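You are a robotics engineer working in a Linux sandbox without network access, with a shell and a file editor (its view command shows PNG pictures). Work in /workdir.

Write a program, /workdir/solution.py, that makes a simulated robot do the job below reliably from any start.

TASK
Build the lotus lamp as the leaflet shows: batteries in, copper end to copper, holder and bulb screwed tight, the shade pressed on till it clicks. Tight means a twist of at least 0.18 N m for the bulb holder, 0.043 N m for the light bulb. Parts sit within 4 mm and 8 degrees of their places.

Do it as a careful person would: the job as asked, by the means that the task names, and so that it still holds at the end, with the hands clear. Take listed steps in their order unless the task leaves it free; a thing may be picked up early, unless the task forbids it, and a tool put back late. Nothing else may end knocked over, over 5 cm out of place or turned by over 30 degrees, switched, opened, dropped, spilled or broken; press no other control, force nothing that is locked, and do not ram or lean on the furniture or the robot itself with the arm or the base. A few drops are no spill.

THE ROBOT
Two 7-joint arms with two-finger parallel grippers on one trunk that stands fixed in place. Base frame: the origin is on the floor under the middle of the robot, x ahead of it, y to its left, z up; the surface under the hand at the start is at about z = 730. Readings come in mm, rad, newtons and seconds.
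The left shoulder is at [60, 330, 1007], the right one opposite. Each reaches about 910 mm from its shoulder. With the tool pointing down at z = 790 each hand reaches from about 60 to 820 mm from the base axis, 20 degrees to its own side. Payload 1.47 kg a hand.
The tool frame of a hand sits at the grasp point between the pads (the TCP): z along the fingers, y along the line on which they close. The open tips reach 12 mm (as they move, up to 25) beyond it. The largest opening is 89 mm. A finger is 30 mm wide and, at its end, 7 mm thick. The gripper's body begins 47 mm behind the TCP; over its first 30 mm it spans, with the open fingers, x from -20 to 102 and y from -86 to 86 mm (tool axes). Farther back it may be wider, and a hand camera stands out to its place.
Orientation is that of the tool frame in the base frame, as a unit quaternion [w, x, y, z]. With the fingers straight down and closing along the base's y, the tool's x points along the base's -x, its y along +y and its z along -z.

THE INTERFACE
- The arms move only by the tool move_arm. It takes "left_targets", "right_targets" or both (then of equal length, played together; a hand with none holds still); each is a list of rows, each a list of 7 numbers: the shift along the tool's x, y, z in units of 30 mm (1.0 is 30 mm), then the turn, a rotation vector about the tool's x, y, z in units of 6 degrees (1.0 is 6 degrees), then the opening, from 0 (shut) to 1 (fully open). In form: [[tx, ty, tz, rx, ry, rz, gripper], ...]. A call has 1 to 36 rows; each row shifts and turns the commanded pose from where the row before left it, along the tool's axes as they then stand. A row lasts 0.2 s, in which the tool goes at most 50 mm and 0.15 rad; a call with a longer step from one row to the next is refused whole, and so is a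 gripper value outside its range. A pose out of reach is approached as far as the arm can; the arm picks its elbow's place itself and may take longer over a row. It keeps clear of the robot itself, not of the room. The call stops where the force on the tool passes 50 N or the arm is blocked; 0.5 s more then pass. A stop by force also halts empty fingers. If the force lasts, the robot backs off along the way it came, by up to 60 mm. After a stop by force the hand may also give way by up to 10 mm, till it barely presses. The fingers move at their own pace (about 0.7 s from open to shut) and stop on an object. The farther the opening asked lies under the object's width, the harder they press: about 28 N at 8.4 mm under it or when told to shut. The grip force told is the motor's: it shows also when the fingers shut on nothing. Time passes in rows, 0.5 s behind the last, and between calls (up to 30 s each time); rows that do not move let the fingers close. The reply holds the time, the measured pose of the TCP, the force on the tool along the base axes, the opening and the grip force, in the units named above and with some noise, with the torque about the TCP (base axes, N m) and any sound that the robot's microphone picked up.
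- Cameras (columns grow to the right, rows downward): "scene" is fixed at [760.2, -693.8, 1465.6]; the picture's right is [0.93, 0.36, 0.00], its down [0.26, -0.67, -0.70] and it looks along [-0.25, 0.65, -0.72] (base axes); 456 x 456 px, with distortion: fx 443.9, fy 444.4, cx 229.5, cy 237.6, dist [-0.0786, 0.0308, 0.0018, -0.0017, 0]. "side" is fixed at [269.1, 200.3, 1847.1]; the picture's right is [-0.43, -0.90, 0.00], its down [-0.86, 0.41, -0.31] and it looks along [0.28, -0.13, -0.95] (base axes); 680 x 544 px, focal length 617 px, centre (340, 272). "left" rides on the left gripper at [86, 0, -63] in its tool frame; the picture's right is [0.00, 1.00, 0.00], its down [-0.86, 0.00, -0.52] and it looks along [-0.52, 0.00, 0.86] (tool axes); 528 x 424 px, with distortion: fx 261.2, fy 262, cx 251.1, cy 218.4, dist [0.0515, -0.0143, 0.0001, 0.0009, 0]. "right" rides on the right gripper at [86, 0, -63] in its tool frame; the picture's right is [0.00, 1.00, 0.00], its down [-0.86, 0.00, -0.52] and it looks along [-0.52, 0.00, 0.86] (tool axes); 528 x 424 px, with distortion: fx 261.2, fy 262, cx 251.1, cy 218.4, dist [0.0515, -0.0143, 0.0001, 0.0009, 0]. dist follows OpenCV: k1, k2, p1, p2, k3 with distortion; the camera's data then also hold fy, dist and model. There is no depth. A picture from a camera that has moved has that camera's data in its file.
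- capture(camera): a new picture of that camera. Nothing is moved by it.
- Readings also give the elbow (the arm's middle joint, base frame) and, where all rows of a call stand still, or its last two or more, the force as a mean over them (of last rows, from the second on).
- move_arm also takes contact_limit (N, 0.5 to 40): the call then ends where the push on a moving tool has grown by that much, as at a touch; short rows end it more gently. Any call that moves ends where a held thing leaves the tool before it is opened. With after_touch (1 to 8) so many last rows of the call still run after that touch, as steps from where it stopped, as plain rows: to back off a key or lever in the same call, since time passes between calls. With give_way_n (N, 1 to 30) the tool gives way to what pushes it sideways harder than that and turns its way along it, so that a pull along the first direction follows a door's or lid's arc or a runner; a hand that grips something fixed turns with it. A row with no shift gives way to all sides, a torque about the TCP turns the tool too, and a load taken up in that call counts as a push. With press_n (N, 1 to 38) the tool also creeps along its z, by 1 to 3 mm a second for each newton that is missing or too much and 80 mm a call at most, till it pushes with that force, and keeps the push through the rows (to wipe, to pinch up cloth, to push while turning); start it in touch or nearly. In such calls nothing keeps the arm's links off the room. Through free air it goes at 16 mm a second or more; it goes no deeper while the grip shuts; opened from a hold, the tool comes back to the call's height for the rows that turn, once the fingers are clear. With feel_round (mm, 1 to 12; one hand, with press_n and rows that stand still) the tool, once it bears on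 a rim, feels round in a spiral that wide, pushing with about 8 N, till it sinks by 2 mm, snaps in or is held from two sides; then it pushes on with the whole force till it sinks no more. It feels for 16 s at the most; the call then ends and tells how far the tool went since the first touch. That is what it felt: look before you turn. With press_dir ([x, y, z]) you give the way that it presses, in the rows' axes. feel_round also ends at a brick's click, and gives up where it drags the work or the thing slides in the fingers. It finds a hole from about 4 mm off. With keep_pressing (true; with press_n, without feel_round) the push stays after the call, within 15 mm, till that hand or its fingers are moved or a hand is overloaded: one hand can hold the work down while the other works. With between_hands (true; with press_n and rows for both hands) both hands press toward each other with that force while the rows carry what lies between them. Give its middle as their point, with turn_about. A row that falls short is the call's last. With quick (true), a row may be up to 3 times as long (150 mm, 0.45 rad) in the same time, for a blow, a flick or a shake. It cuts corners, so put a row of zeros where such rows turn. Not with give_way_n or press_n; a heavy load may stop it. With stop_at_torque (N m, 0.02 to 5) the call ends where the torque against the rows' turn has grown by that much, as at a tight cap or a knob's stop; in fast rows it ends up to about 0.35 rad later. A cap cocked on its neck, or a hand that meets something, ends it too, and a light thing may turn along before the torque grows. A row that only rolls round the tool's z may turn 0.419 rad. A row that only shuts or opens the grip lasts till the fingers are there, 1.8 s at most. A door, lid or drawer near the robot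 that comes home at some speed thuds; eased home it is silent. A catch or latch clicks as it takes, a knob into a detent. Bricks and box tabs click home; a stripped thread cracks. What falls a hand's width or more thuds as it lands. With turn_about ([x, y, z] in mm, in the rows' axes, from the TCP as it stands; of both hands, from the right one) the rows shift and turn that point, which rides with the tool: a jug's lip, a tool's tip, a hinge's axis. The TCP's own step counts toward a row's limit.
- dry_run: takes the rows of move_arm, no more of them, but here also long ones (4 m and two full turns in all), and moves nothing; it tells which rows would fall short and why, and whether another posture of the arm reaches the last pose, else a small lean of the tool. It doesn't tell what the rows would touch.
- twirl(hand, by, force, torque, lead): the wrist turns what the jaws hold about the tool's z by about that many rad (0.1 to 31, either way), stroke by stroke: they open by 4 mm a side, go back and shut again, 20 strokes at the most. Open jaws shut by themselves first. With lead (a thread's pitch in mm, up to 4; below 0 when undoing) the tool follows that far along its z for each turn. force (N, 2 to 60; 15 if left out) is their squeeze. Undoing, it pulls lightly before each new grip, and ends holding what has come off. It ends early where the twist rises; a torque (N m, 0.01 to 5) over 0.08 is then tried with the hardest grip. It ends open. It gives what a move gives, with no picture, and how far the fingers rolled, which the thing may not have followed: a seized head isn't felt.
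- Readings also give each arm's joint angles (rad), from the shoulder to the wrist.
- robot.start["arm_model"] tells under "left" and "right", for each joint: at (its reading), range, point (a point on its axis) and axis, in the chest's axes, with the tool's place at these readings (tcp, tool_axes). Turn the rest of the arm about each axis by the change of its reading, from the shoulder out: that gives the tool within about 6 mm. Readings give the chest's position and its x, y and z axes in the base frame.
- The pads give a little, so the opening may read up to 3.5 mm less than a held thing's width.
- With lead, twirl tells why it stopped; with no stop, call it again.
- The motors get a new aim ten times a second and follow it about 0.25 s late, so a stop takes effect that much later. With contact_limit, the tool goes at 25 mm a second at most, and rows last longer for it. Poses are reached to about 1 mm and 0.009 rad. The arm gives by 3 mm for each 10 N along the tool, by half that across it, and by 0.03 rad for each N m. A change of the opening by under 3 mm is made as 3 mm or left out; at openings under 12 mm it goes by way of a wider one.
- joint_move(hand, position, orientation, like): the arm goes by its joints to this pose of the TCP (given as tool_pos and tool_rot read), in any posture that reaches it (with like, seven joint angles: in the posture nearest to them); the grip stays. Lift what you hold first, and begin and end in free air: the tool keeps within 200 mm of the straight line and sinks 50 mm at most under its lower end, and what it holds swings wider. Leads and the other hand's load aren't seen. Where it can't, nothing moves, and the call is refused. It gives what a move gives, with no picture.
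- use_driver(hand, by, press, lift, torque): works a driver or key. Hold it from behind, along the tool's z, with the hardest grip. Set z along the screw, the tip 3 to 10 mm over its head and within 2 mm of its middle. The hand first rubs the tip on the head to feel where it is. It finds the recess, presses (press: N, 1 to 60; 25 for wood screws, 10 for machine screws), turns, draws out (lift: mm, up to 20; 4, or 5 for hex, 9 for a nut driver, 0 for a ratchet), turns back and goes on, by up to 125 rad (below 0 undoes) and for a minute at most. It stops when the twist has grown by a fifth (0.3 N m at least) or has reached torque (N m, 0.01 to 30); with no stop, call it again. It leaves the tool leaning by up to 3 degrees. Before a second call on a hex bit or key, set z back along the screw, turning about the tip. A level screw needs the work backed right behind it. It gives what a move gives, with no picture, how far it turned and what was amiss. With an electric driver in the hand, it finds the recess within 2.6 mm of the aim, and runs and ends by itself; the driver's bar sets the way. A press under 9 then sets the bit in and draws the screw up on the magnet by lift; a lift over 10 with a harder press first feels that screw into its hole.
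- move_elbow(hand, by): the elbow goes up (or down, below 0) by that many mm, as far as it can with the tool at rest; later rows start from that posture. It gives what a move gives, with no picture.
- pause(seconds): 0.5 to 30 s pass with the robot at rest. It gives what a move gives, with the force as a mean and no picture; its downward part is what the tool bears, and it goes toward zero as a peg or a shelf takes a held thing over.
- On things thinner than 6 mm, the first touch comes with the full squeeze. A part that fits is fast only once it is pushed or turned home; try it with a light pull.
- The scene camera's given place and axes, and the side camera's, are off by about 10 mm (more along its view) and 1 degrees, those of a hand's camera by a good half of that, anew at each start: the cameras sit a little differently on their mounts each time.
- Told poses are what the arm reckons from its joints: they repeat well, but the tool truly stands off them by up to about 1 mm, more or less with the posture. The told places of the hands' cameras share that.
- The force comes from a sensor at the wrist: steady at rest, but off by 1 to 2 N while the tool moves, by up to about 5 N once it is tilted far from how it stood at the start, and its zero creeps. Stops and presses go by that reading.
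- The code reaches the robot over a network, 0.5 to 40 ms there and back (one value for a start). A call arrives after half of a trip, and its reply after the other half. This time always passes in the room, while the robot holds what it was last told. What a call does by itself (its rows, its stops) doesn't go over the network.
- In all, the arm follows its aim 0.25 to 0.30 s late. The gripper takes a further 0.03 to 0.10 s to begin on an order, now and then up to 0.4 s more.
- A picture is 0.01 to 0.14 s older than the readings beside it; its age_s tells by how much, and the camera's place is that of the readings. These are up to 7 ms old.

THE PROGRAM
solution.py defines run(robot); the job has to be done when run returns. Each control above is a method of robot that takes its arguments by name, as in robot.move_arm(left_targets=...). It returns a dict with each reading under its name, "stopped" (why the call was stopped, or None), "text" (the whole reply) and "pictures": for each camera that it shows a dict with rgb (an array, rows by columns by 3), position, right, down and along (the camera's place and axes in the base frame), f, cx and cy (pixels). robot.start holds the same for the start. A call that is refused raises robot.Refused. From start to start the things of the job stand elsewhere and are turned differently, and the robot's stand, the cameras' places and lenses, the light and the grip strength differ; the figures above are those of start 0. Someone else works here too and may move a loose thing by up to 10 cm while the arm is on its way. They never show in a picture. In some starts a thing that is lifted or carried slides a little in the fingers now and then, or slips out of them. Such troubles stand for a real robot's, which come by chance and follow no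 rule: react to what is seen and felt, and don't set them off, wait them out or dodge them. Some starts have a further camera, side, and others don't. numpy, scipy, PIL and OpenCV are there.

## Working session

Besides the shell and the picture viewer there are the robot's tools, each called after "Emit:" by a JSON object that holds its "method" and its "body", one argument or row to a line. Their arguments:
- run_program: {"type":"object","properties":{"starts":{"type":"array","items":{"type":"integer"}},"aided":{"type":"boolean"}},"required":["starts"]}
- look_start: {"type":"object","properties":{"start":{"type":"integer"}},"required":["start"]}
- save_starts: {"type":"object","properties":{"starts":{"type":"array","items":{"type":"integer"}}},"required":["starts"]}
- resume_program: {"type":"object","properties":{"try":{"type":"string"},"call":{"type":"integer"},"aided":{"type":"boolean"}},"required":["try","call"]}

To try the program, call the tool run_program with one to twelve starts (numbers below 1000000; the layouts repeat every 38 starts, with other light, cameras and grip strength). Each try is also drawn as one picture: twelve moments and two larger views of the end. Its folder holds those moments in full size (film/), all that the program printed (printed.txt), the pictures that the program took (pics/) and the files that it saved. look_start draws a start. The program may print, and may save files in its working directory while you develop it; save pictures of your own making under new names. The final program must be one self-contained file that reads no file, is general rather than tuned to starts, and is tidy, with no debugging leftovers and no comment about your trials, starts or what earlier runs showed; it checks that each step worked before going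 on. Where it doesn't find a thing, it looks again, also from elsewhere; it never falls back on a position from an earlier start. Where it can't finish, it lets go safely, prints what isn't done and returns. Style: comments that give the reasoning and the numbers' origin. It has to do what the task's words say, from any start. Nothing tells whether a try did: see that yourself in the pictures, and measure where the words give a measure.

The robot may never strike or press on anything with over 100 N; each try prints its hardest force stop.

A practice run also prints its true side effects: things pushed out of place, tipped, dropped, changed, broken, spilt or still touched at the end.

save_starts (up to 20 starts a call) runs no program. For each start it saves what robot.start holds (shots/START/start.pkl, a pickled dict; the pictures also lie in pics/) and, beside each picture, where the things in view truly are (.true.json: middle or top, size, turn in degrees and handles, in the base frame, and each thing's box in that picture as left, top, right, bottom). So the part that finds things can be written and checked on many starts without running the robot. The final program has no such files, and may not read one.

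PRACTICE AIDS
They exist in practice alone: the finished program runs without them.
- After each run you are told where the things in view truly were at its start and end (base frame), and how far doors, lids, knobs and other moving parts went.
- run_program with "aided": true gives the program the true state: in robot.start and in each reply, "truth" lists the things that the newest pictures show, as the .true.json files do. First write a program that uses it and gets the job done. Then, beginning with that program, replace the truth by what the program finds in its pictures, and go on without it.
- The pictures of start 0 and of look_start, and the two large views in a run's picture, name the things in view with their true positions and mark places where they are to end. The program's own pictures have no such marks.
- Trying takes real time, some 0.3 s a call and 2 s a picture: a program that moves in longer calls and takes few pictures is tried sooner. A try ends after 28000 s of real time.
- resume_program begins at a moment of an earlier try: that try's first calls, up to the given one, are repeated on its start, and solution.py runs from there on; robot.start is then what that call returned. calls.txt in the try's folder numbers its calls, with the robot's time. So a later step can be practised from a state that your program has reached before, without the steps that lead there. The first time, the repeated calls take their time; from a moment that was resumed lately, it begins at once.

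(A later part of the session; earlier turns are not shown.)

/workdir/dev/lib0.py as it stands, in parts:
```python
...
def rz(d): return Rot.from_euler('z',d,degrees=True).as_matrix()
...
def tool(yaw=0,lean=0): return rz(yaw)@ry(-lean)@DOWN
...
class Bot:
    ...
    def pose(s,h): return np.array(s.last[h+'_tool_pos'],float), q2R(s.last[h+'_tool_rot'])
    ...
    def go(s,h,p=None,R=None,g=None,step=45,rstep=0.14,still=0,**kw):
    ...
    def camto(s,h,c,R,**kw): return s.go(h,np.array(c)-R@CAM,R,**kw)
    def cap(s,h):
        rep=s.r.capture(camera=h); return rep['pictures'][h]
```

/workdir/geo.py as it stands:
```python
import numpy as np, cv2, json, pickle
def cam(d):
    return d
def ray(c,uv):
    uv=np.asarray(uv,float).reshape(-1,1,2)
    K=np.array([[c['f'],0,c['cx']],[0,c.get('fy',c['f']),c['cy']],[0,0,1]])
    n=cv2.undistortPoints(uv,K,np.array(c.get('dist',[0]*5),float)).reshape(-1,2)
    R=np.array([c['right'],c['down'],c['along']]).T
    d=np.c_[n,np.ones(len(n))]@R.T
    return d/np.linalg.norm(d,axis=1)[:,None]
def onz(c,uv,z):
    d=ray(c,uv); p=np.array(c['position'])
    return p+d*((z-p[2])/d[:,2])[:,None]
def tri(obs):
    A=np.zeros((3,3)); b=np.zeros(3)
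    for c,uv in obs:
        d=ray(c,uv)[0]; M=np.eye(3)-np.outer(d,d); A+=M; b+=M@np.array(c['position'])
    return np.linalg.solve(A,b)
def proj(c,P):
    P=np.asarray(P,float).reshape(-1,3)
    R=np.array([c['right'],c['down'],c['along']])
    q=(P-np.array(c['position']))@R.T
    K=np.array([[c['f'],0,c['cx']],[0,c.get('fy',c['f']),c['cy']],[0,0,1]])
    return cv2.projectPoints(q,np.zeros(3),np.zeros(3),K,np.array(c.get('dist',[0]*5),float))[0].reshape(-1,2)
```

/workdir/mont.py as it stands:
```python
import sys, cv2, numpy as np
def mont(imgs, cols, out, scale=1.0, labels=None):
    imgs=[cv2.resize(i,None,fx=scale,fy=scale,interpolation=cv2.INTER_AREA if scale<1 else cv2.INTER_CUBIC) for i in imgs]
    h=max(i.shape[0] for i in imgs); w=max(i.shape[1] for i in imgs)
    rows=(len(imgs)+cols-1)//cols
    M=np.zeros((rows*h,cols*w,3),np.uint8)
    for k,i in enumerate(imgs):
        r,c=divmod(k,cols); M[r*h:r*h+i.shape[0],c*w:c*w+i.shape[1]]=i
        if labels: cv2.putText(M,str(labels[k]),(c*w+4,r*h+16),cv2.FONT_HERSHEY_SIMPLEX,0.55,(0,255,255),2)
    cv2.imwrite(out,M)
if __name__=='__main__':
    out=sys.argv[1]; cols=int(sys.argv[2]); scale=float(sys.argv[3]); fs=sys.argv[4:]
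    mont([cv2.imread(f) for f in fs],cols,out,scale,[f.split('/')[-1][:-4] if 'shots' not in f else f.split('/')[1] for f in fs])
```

View /workdir/tmp/a.png

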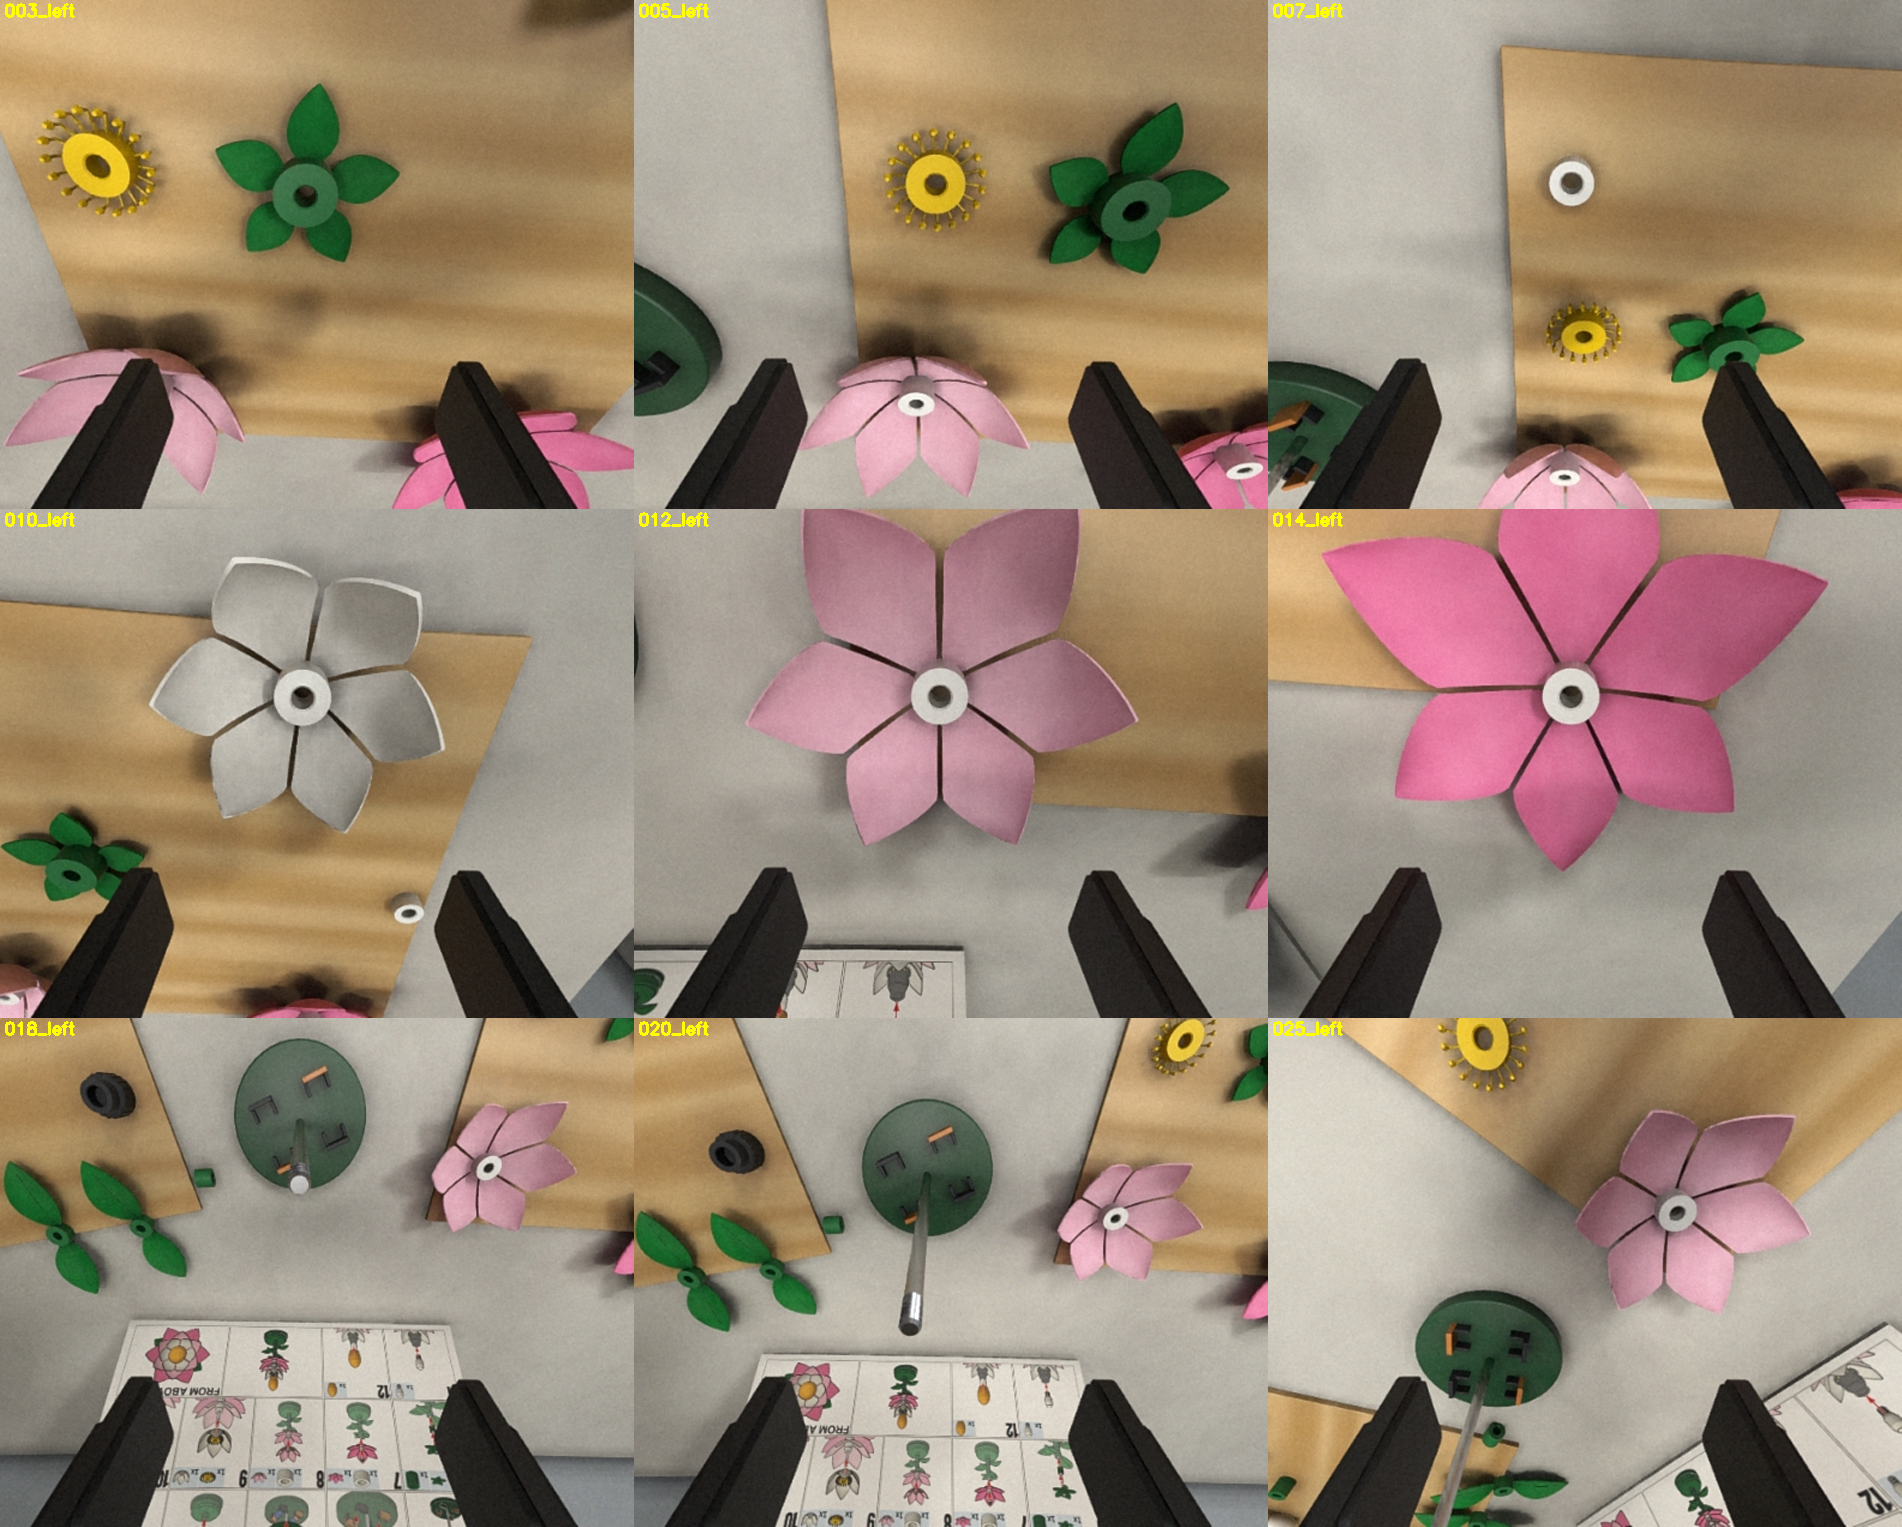

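View /workdir/tmp/b.png

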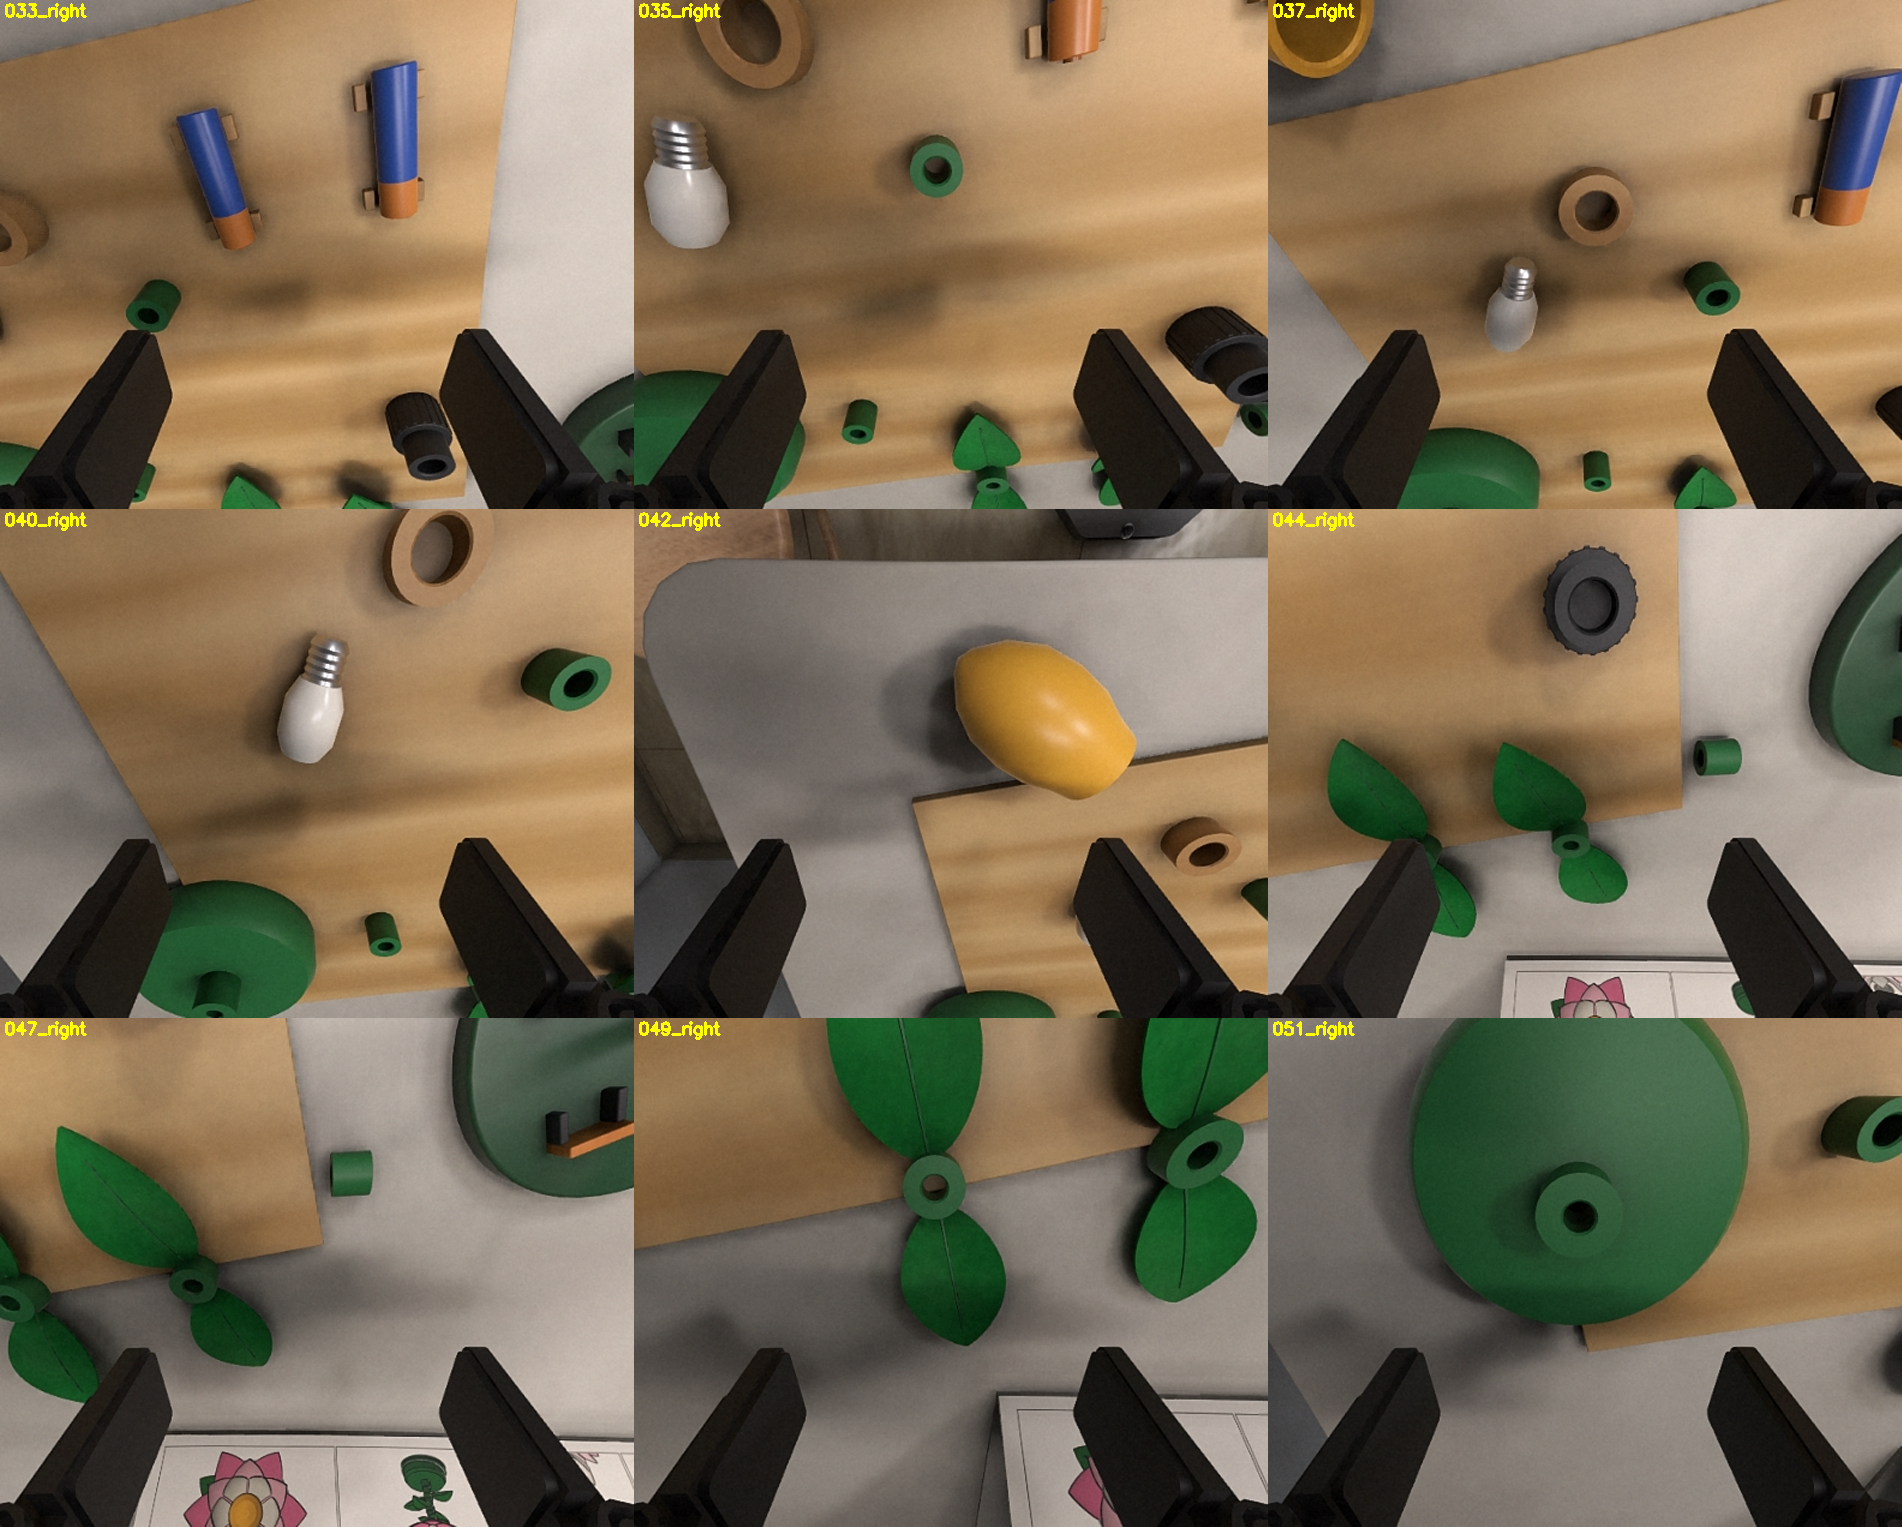

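```bash
cd /workdir; cat > dev/e3.py <<'EOF'
def look(b,h,c,target,yaw):
    d=np.array(target,float)-np.array(c,float); d/=np.linalg.norm(d)
    yaw=np.degrees(np.arctan2(d[1],d[0])); lean=np.degrees(np.arccos(-d[2]))-31.2
    b.camto(h,c,tool(yaw,lean)); b.cap(h)
def run(robot):
    b=Bot(robot)
    b.go('left',[380,120,1050],tool(0),g=1.0)
    # right hand looks at the left gripper, along +y
    R=tool(90,58.8)
    b.go('right',[400,-300,1000],tool(90))
    b.camto('right',[370,-180,1130],R); b.cap('right')
    b.go('left',g=0.2,still=4); b.cap('right')
    b.go('left',[380,120,1050],tool(90),g=0.2); b.cap('right')
    b.go('left',g=0.5,still=4); b.cap('right')
    b.go('left',g=1,still=4); b.cap('right')
    b.go('left',[380,330,1050],tool(0),g=1.0)
    b.go('right',[400,-200,1000],tool(24))
    f=np.array([555,79,742.])
    u=rz(24)@np.array([1,0,0])
    b.go('right',f-u*90+[0,0,100],tool(24))
    b.go('right',f-u*62+[0,0,45],tool(24,10)); b.cap('right')
    b.go('right',f-u*62+[0,0,90],tool(24,-10)); b.cap('right')
    b.go('right',f-u*62+[0,0,205],tool(24,20)); b.cap('right')
    b.go('right',f-u*20+[0,0,230],tool(24,20)); b.cap('right')
    b.go('right',[400,-200,1000],tool(24))
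    print(robot.dry_run(right_targets=[[0,0,0,0,0,5,1],[20,0,0,0,0,0,1],[-40,0,0,0,0,0,1]]))
EOF
cat dev/lib0.py dev/e3.py > solution.py
```

```text
(no output)
```

Emit:
{"method": "run_program", "body": {
  "starts": [0],
  "aided": true
}}

```text
start 0: the program ran to its end; ended at 29 s after 25 calls; force stops 0; side effects: none; picture: runs/006_start0/film.png
truly, at the start (base frame, mm): lamp foot middle [555.0, 79.0, 844.0], turned 114.0 degrees; battery middle [384.0, -119.0, 743.0], turned -78.0 degrees; battery middle [397.0, -182.0, 743.0], turned -78.0 degrees; foot cover middle [619.0, -357.0, 756.0], turned 93.0 degrees; stem sleeve middle [601.0, -263.0, 744.0], turned 143.0 degrees; leaf pair middle [657.0, -90.0, 743.0], turned 23.0 degrees; stem sleeve middle [452.0, -219.0, 744.0], turned -13.0 degrees; leaf pair middle [667.0, -179.0, 743.0], turned -168.0 degrees; stem sleeve middle [606.0, -17.0, 738.0], turned -177.0 degrees; calyx middle [466.0, 348.0, 743.0], turned 173.0 degrees; large petal tier middle [658.0, 482.0, 752.0], turned -62.0 degrees; spacer middle [508.0, 541.0, 740.0], turned 50.0 degrees; medium petal tier middle [593.0, 257.0, 757.0], turned 151.0 degrees; spacer middle [377.0, 260.0, 740.0], turned -16.0 degrees; small petal tier middle [368.0, 474.0, 758.0], turned -39.0 degrees; stamen crown middle [460.0, 267.0, 741.0], turned -97.0 degrees
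truly, at the end (base frame, mm): lamp foot middle [555.0, 79.0, 844.0], turned 114.0 degrees; battery middle [384.0, -119.0, 743.0], turned -78.0 degrees; battery middle [397.0, -182.0, 743.0], turned -78.0 degrees; foot cover middle [619.0, -357.0, 756.0], turned 93.0 degrees; stem sleeve middle [601.0, -263.0, 744.0], turned 143.0 degrees; leaf pair middle [657.0, -90.0, 743.0], turned 23.0 degrees; stem sleeve middle [452.0, -219.0, 744.0], turned -13.0 degrees; leaf pair middle [667.0, -179.0, 743.0], turned -168.0 degrees; stem sleeve middle [606.0, -17.0, 738.0], turned -177.0 degrees; calyx middle [466.0, 348.0, 743.0], turned 173.0 degrees; large petal tier middle [658.0, 482.0, 752.0], turned -62.0 degrees; spacer middle [508.0, 541.0, 740.0], turned 50.0 degrees; medium petal tier middle [593.0, 257.0, 757.0], turned 151.0 degrees; spacer middle [377.0, 260.0, 740.0], turned -16.0 degrees; small petal tier middle [368.0, 474.0, 758.0], turned -39.0 degrees; stamen crown middle [460.0, 267.0, 741.0], turned -97.0 degrees
osture reaches the last pose from here)', 'right hand would fall short': 'row 3 (row 3: joint 1 at its end (1 is at the shoulder); short by 267.0 mm and 0.0 rad; no clear posture reaches the last pose from here)', 'truth': [{'name': 'lamp foot', 'centre': [555.0, 79.0, 844.0], 'size': [120.0, 120.0, 228.0], 'yaw': 114.0, 'tilt': 0, 'foot_top_z': [730.0, 958.0]}, {'name': 'battery', 'centre': [384.0, -119.0, 743.0], 'size': [14.0, 14.0, 50.0], 'yaw': -78.0, 'tilt': 90, 'foot_top_z': [735.0, 751.0]}, {'name': 'battery', 'centre': [397.0, -182.0, 743.0], 'size': [14.0, 14.0, 50.0], 'yaw': -78.0, 'tilt': 90, 'foot_top_z': [735.0, 751.0]}, {'name': 'foot cover', 'centre': [619.0, -357.0, 756.0], 'size': [111.0, 108.0, 40.0], 'yaw': 93.0, 'tilt': 0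, 'foot_top_z': [736.0, 776.0]}, {'name': 'stem sleeve', 'centre': [601.0, -263.0, 744.0], 'size': [18.0, 18.0, 16.0], 'yaw': 143.0, 'tilt': 0, 'foot_top_z': [736.0, 752.0]}, {'name': 'leaf pair', 'centre': [657.0, -90.0, 743.0], 'size': [153.0, 42.0, 15.0], 'yaw': 23.0, 'tilt': 11, 'foot_top_z': [721.0, 765.0]}, {'name': 'stem sleeve', 'centre': [452.0, -219.0, 744.0], 'size': [18.0, 18.0, 16.0], 'yaw': -13.0, 'tilt': 0, 'foot_top_z': [736.0, 752.0]}, {'name': 'leaf pair', 'centre': [667.0, -179.0, 743.0], 'size': [153.0, 42.0, 15.0], 'yaw': -168.0, 'tilt': 0, 'foot_top_z': [736.0, 751.0]}, {'name': 'stem sleeve', 'centre': [606.0, -17.0, 738.0], 'size': [18.0, 18.0, 16.0], 'yaw': -177.0, 'tilt': 90, 'foot_top_z': [727.0, 750.0]}, {'name': 'calyx', 'centre': [466.0, 348.0, 743.0], 'size': [70.0, 74.0, 14.0], 'yaw': 173.0, 'tilt': 0, 'foot_top_z': [736.0, 750.0]}, {'name': 'large petal tier', 'centre': [658.0, 482.0, 752.0], 'size': [161.0, 139.0, 31.0], 'yaw': -62.0, 'tilt': 0, 'foot_top_z': [736.0, 767.0]}, {'name': 'spacer', 'centre': [508.0, 541.0, 740.0], 'size': [18.0, 18.0, 9.0], 'yaw': 50.0, 'tilt': 0, 'foot_top_z': [736.0, 745.0]}, {'name': 'medium petal tier', 'centre': [593.0, 257.0, 757.0], 'size': [123.0, 107.0, 41.0], 'yaw': 151.0, 'tilt': 0, 'foot_top_z': [736.0, 777.0]}, {'name': 'spacer', 'centre': [377.0, 260.0, 740.0], 'size': [18.0, 18.0, 9.0], 'yaw': -16.0, 'tilt': 0, 'foot_top_z': [736.0, 745.0]}, {'name': 'small petal tier', 'centre': [368.0, 474.0, 758.0], 'size': [92.0, 82.0, 45.0], 'yaw': -39.0, 'tilt': 0, 'foot_top_z': [736.0, 781.0]}, {'name': 'stamen crown', 'centre': [460.0, 267.0, 741.0], 'size': [43.0, 43.0, 10.0], 'yaw': -97.0, 'tilt': 0, 'foot_top_z': [736.0, 746.0]}], 'pictures': {}}
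```

```bash
cd /workdir; cut -c1-700 runs/006_start0/printed.txt | tail -8; python3 mont.py tmp/b.png 3 1.2 $(ls runs/006_start0/pics/*_right.png | grep -v 000_)
```

```text
go right [ 400 -200 1000] err [ 1.1 -0.7  0. ] 0.17 F [0.0, 0.1, 0.4] gap 88.8 0.1 stop None pics [] t 20.8 []
go right [472.78  42.39 842.  ] err [-0.68  0.11 -1.2 ] 0.48 F [0.2, 0.2, 0.3] gap 88.8 0.1 stop None pics [] t 22.8 []
go right [498.36  53.78 787.  ] err [-0.76  0.62  0.2 ] 0.42 F [-0.3, 0.2, -0.1] gap 88.8 0.1 stop None pics [] t 23.7 []
go right [498.36  53.78 832.  ] err [-0.86 -0.48 -0.1 ] 0.71 F [-2.9, -1.4, -1.1] gap 88.8 0.2 stop None pics [] t 24.9 []
go right [498.36  53.78 947.  ] err [0.94 0.82 0.3 ] 0.34 F [-0.3, 0.3, 0.2] gap 88.8 0.0 stop None pics [] t 26.3 []
go right [536.73  70.87 972.  ] err [ 0.87 -0.27  0.2 ] 0.58 F [0.0, 0.1, 0.3] gap 88.8 0.1 stop None pics [] t 27.3 []
go right [ 400 -200 1000] err [ 0.2 -0.1 -2.2] 0.73 F [0.0, -0.1, 0.5] gap 88.8 0.0 stop None pics [] t 29.4 []
{'stopped': None, 'text': 'right hand would fall short: row 3 (row 3: joint 1 at its end (1 is at the shoulder); short by 267.0 mm and 0.0 rad; no clear posture reaches the last pose from here)', 'right hand would fall short': 'row 3 (row 3: joint 1 at its end (1 is at the shoulder); short by 267.0 mm and 0.0 rad; no clear posture reaches the last pose from here)', 'truth': [{'name': 'lamp foot', 'centre': [555.0, 79.0, 844.0], 'size': [120.0, 120.0, 228.0], 'yaw': 114.0, 'tilt': 0, 'foot_top_z': [730.0, 958.0]}, {'name': 'battery', 'centre': [384.0, -119.0, 743.0], 'size': [14.0, 14.0, 50.0], 'yaw': -78.0, 'tilt': 90, 'foot_top_z': [735.0, 751.0]}, {'name': 'battery', 'centre': [397.0, -182
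```

View /workdir/tmp/b.png

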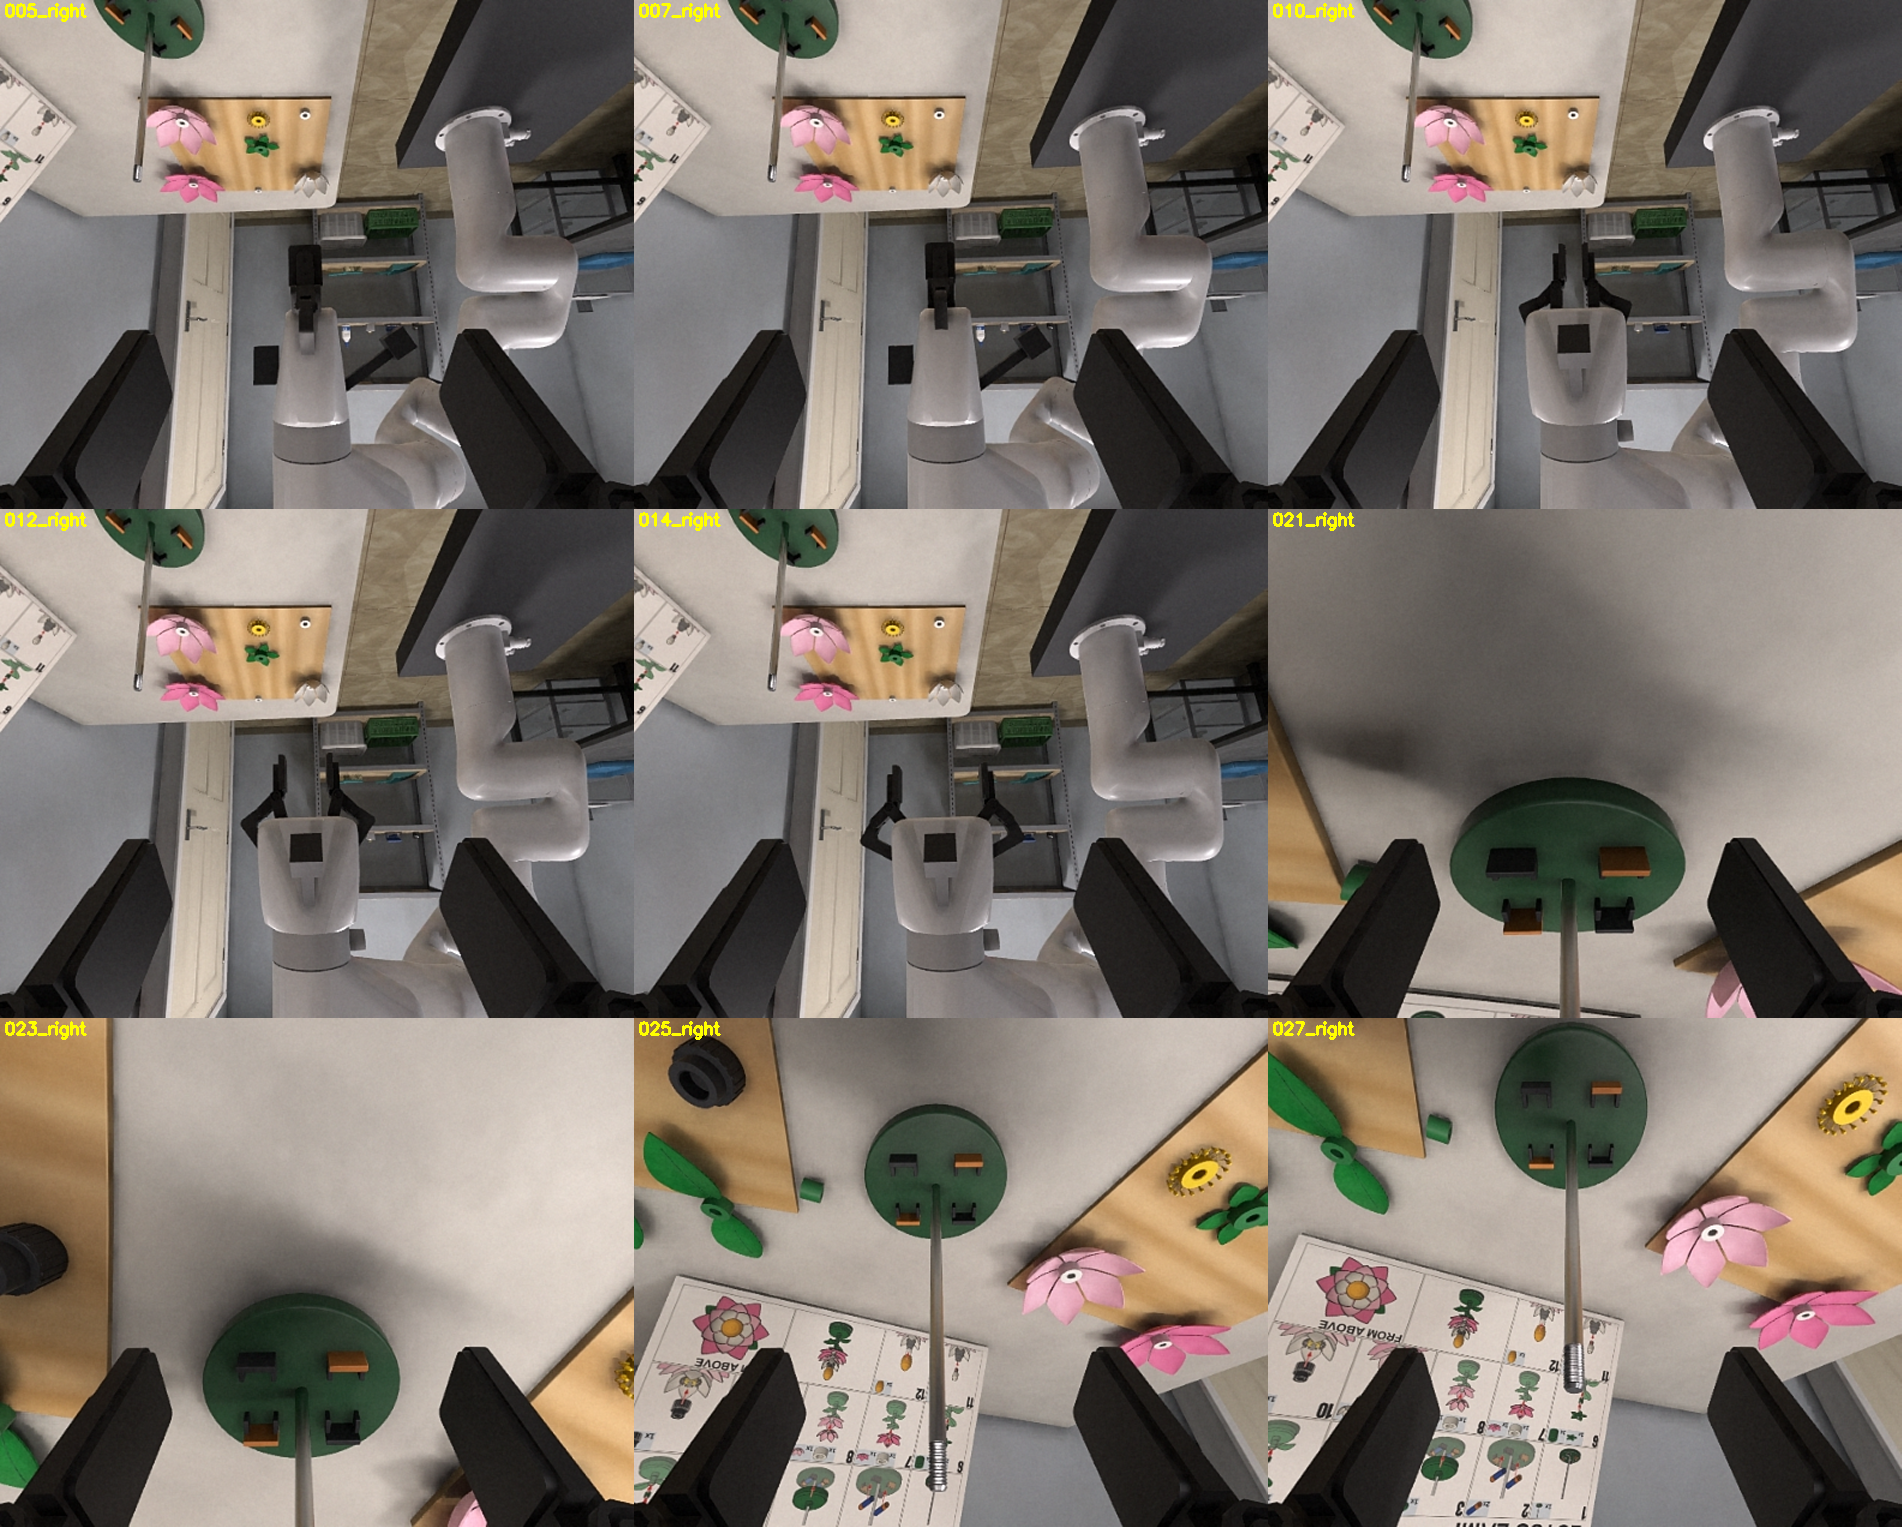

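```bash
cd /workdir; cat > zoomg.py <<'EOF'
from geo import *
from mont import mont
ims=[]
for f,mode in (('007_right',0),('010_right',1),('012_right',1)):
    c=json.load(open(f'runs/006_start0/pics/{f}.json')); im=cv2.imread(f'runs/006_start0/pics/{f}.png')
    S=3
    u,v=np.meshgrid(np.arange(-110*S,110*S),np.arange(-40*S,200*S))
    P=np.stack([380-u/S,120+0*u,1050+v/S],-1)[::-1]
    uv=proj(c,P.reshape(-1,3)).reshape(*u.shape,2).astype(np.float32)
    w=cv2.remap(im,uv[...,0],uv[...,1],cv2.INTER_CUBIC)
    w=(255*(w/255.)**0.7).astype(np.uint8)
    for x in range(-100,101,20):
        cv2.line(w,((x+110)*S,0),((x+110)*S,w.shape[0]),(0,255,255) if x==0 else (120,120,0),1); cv2.putText(w,str(x),((x+110)*S,30),0,0.4,(0,0,255),1)
    for z in range(-40,200,20):
        y=w.shape[0]-1-(z+40)*S
        cv2.line(w,(0,y),(w.shape[1],y),(0,255,255) if z==0 else (120,120,0),1); cv2.putText(w,str(z),(0,y),0,0.4,(0,0,255),1)
    ims.append(w)
mont(ims,3,'tmp/a.png')
ims=[]
for f,z in (('027_right',742),('025_right',742),('023_right',758),):
    c=json.load(open(f'runs/006_start0/pics/{f}.json')); im=cv2.imread(f'runs/006_start0/pics/{f}.png')
    x,y=proj(c,[555,79,745])[0].astype(int)
    ims.append(cv2.resize((255*(im[max(0,y-80):y+80,x-80:x+80]/255.)**0.6).astype(np.uint8),None,fx=4,fy=4,interpolation=cv2.INTER_CUBIC))
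mont(ims,3,'tmp/b.png')
EOF
python3 zoomg.py
```

```text
(no output)
```

View /workdir/tmp/a.png

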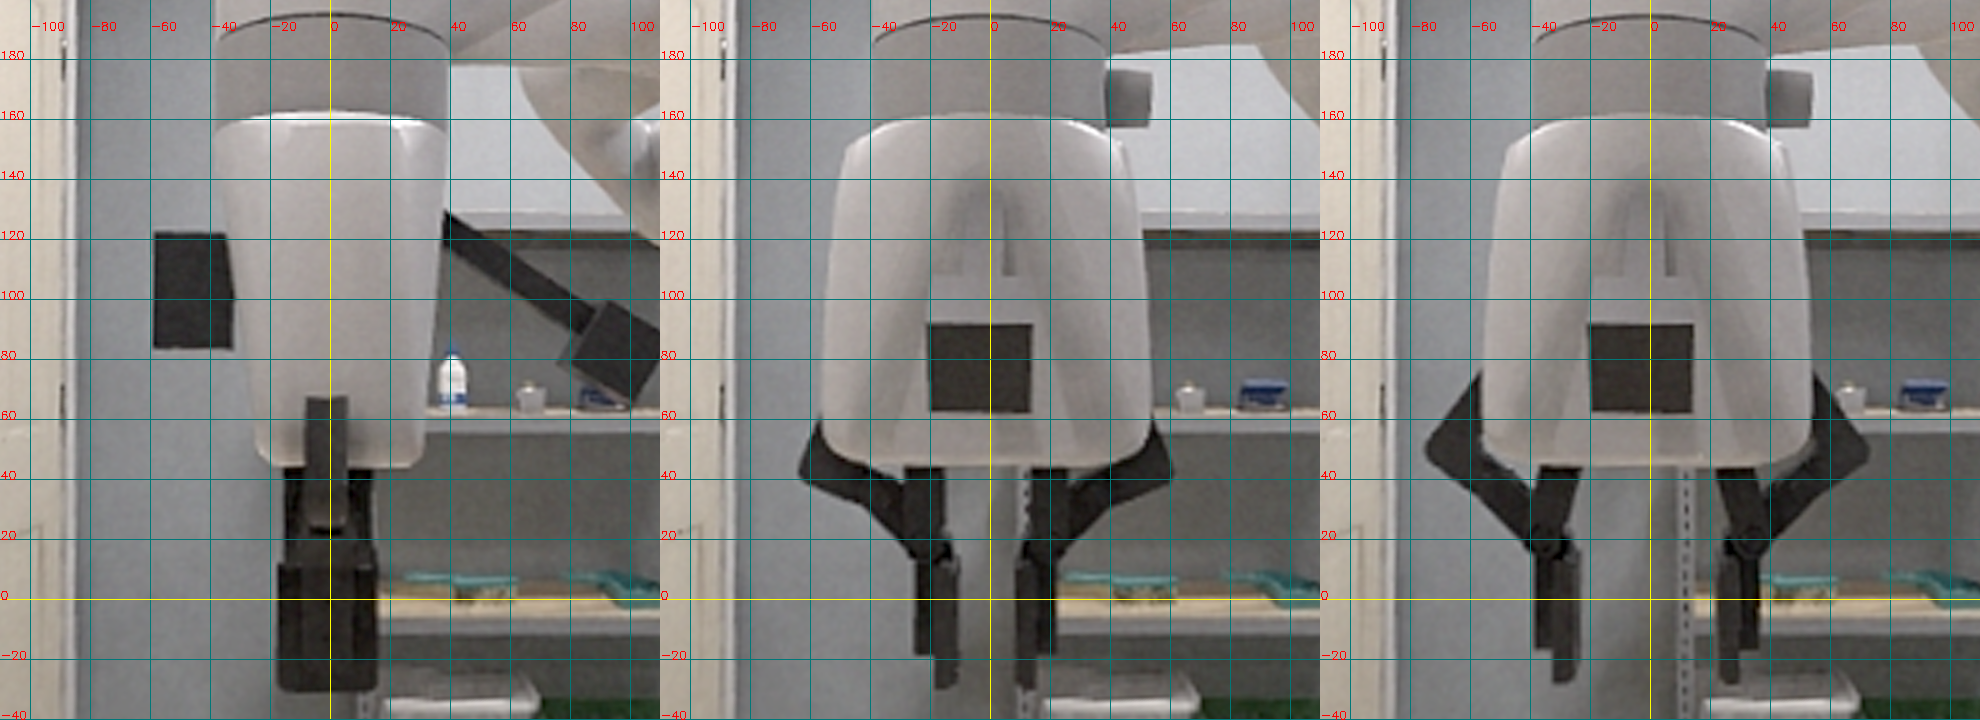

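View /workdir/tmp/b.png

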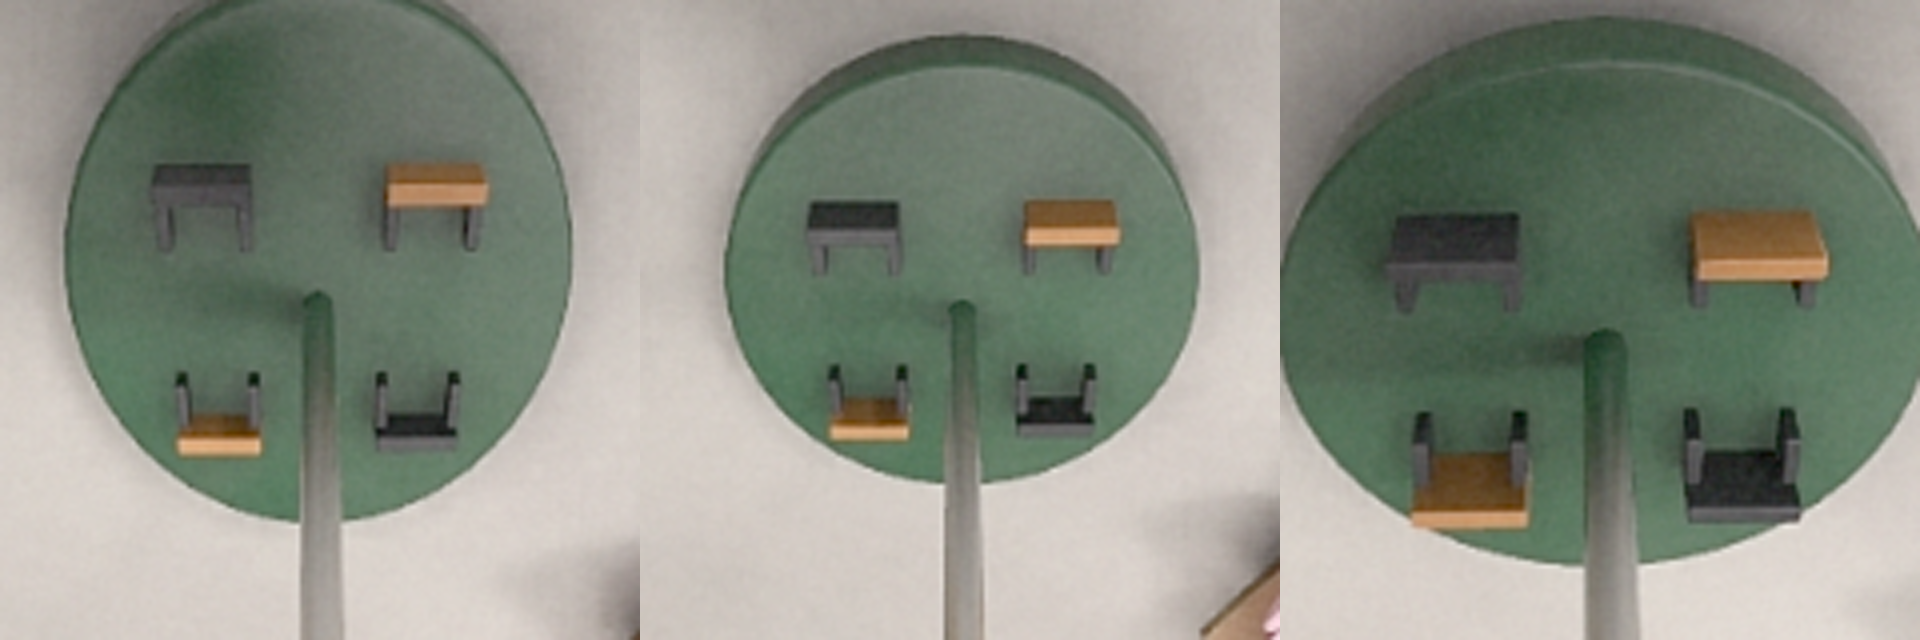

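```bash
cd /workdir; cat > dev/e4.py <<'EOF'
def tr(b,name):
    rep=b.r.capture(camera='side')
    print([ (t['centre'],t['yaw'],t['tilt']) for t in rep['truth'] if t['name']==name])
def say(rep):
    print('   >>',[l for l in rep['text'].split('\n') if not any(k in l for k in ('tool_','elbow','joint','chest','finger','wrist','clock'))])
def put(b,h,x,y,top,ht,w,name,yaw=0,yaw2=0):
    R=tool(yaw)
    b.go(h,[x,y,900],R,g=(w+20)/89)
    z=top-9+24.5
    b.go(h,[x,y,z+10],R); b.go(h,[x,y,z],R,still=1)
    b.go(h,g=0,still=2)
    b.go(h,[x,y,1010+ht],R)
    R=tool(yaw2)
    b.go(h,[555,79,958+ht+15.5+8],R,still=2)
    b.go(h,[555,79,958+ht+15.5+8],R,still=2); b.cap(h)
    rep=b.go(h,[555,79,925],R,step=8,contact_limit=4); say(rep); b.cap(h)
    if rep['stopped']:
        rep=b.go(h,still=2,press_n=8,feel_round=4); say(rep); b.cap(h)
        rep=b.go(h,[*b.pose(h)[0][:2],925],R,step=8,contact_limit=6); say(rep)
    rep=b.go(h,g=(w+12)/89,still=4); say(rep); b.cap(h)
    b.go(h,[555,79,1010],R)
    b.go(h,[450,-200,1010],R)
    tr(b,name)
def run(robot):
    b=Bot(robot)
    b.go('left',[380,330,1050],tool(0),g=1.0)
    put(b,'right',619,-357,776,40,22,'foot cover',20,20)
    put(b,'right',601,-263,752,16,18,'stem sleeve',20,20)
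    put(b,'right',667,-179,751,15,20,'leaf pair',12,20)
    put(b,'right',452,-219,752,16,18,'stem sleeve',20,20)
    h='right'; R=tool(20)
    b.go(h,[555,79,1010],R,g=0.4)
    rep=b.go(h,[555,79,940],R,still=3); print(rep['right_wrist_force'])
    b.go(h,g=0,still=2)
    rep=b.go(h,[555,79,950],R,still=3,step=5);say(rep)
    rep=b.go(h,[475,79,950],R,still=3,step=15);say(rep)
    rep=b.go(h,[475,79,950],tool(70),still=3,step=15);say(rep)
    rep=b.go(h,[475,79,940],tool(70),still=3,step=5);say(rep)
    b.go(h,g=0.4,still=2)
    b.go(h,[475,79,1010]); b.go(h,[450,-200,1010],R); tr(b,'lamp foot')
EOF
cat dev/lib0.py dev/e4.py > solution.py
```

```text
(no output)
```

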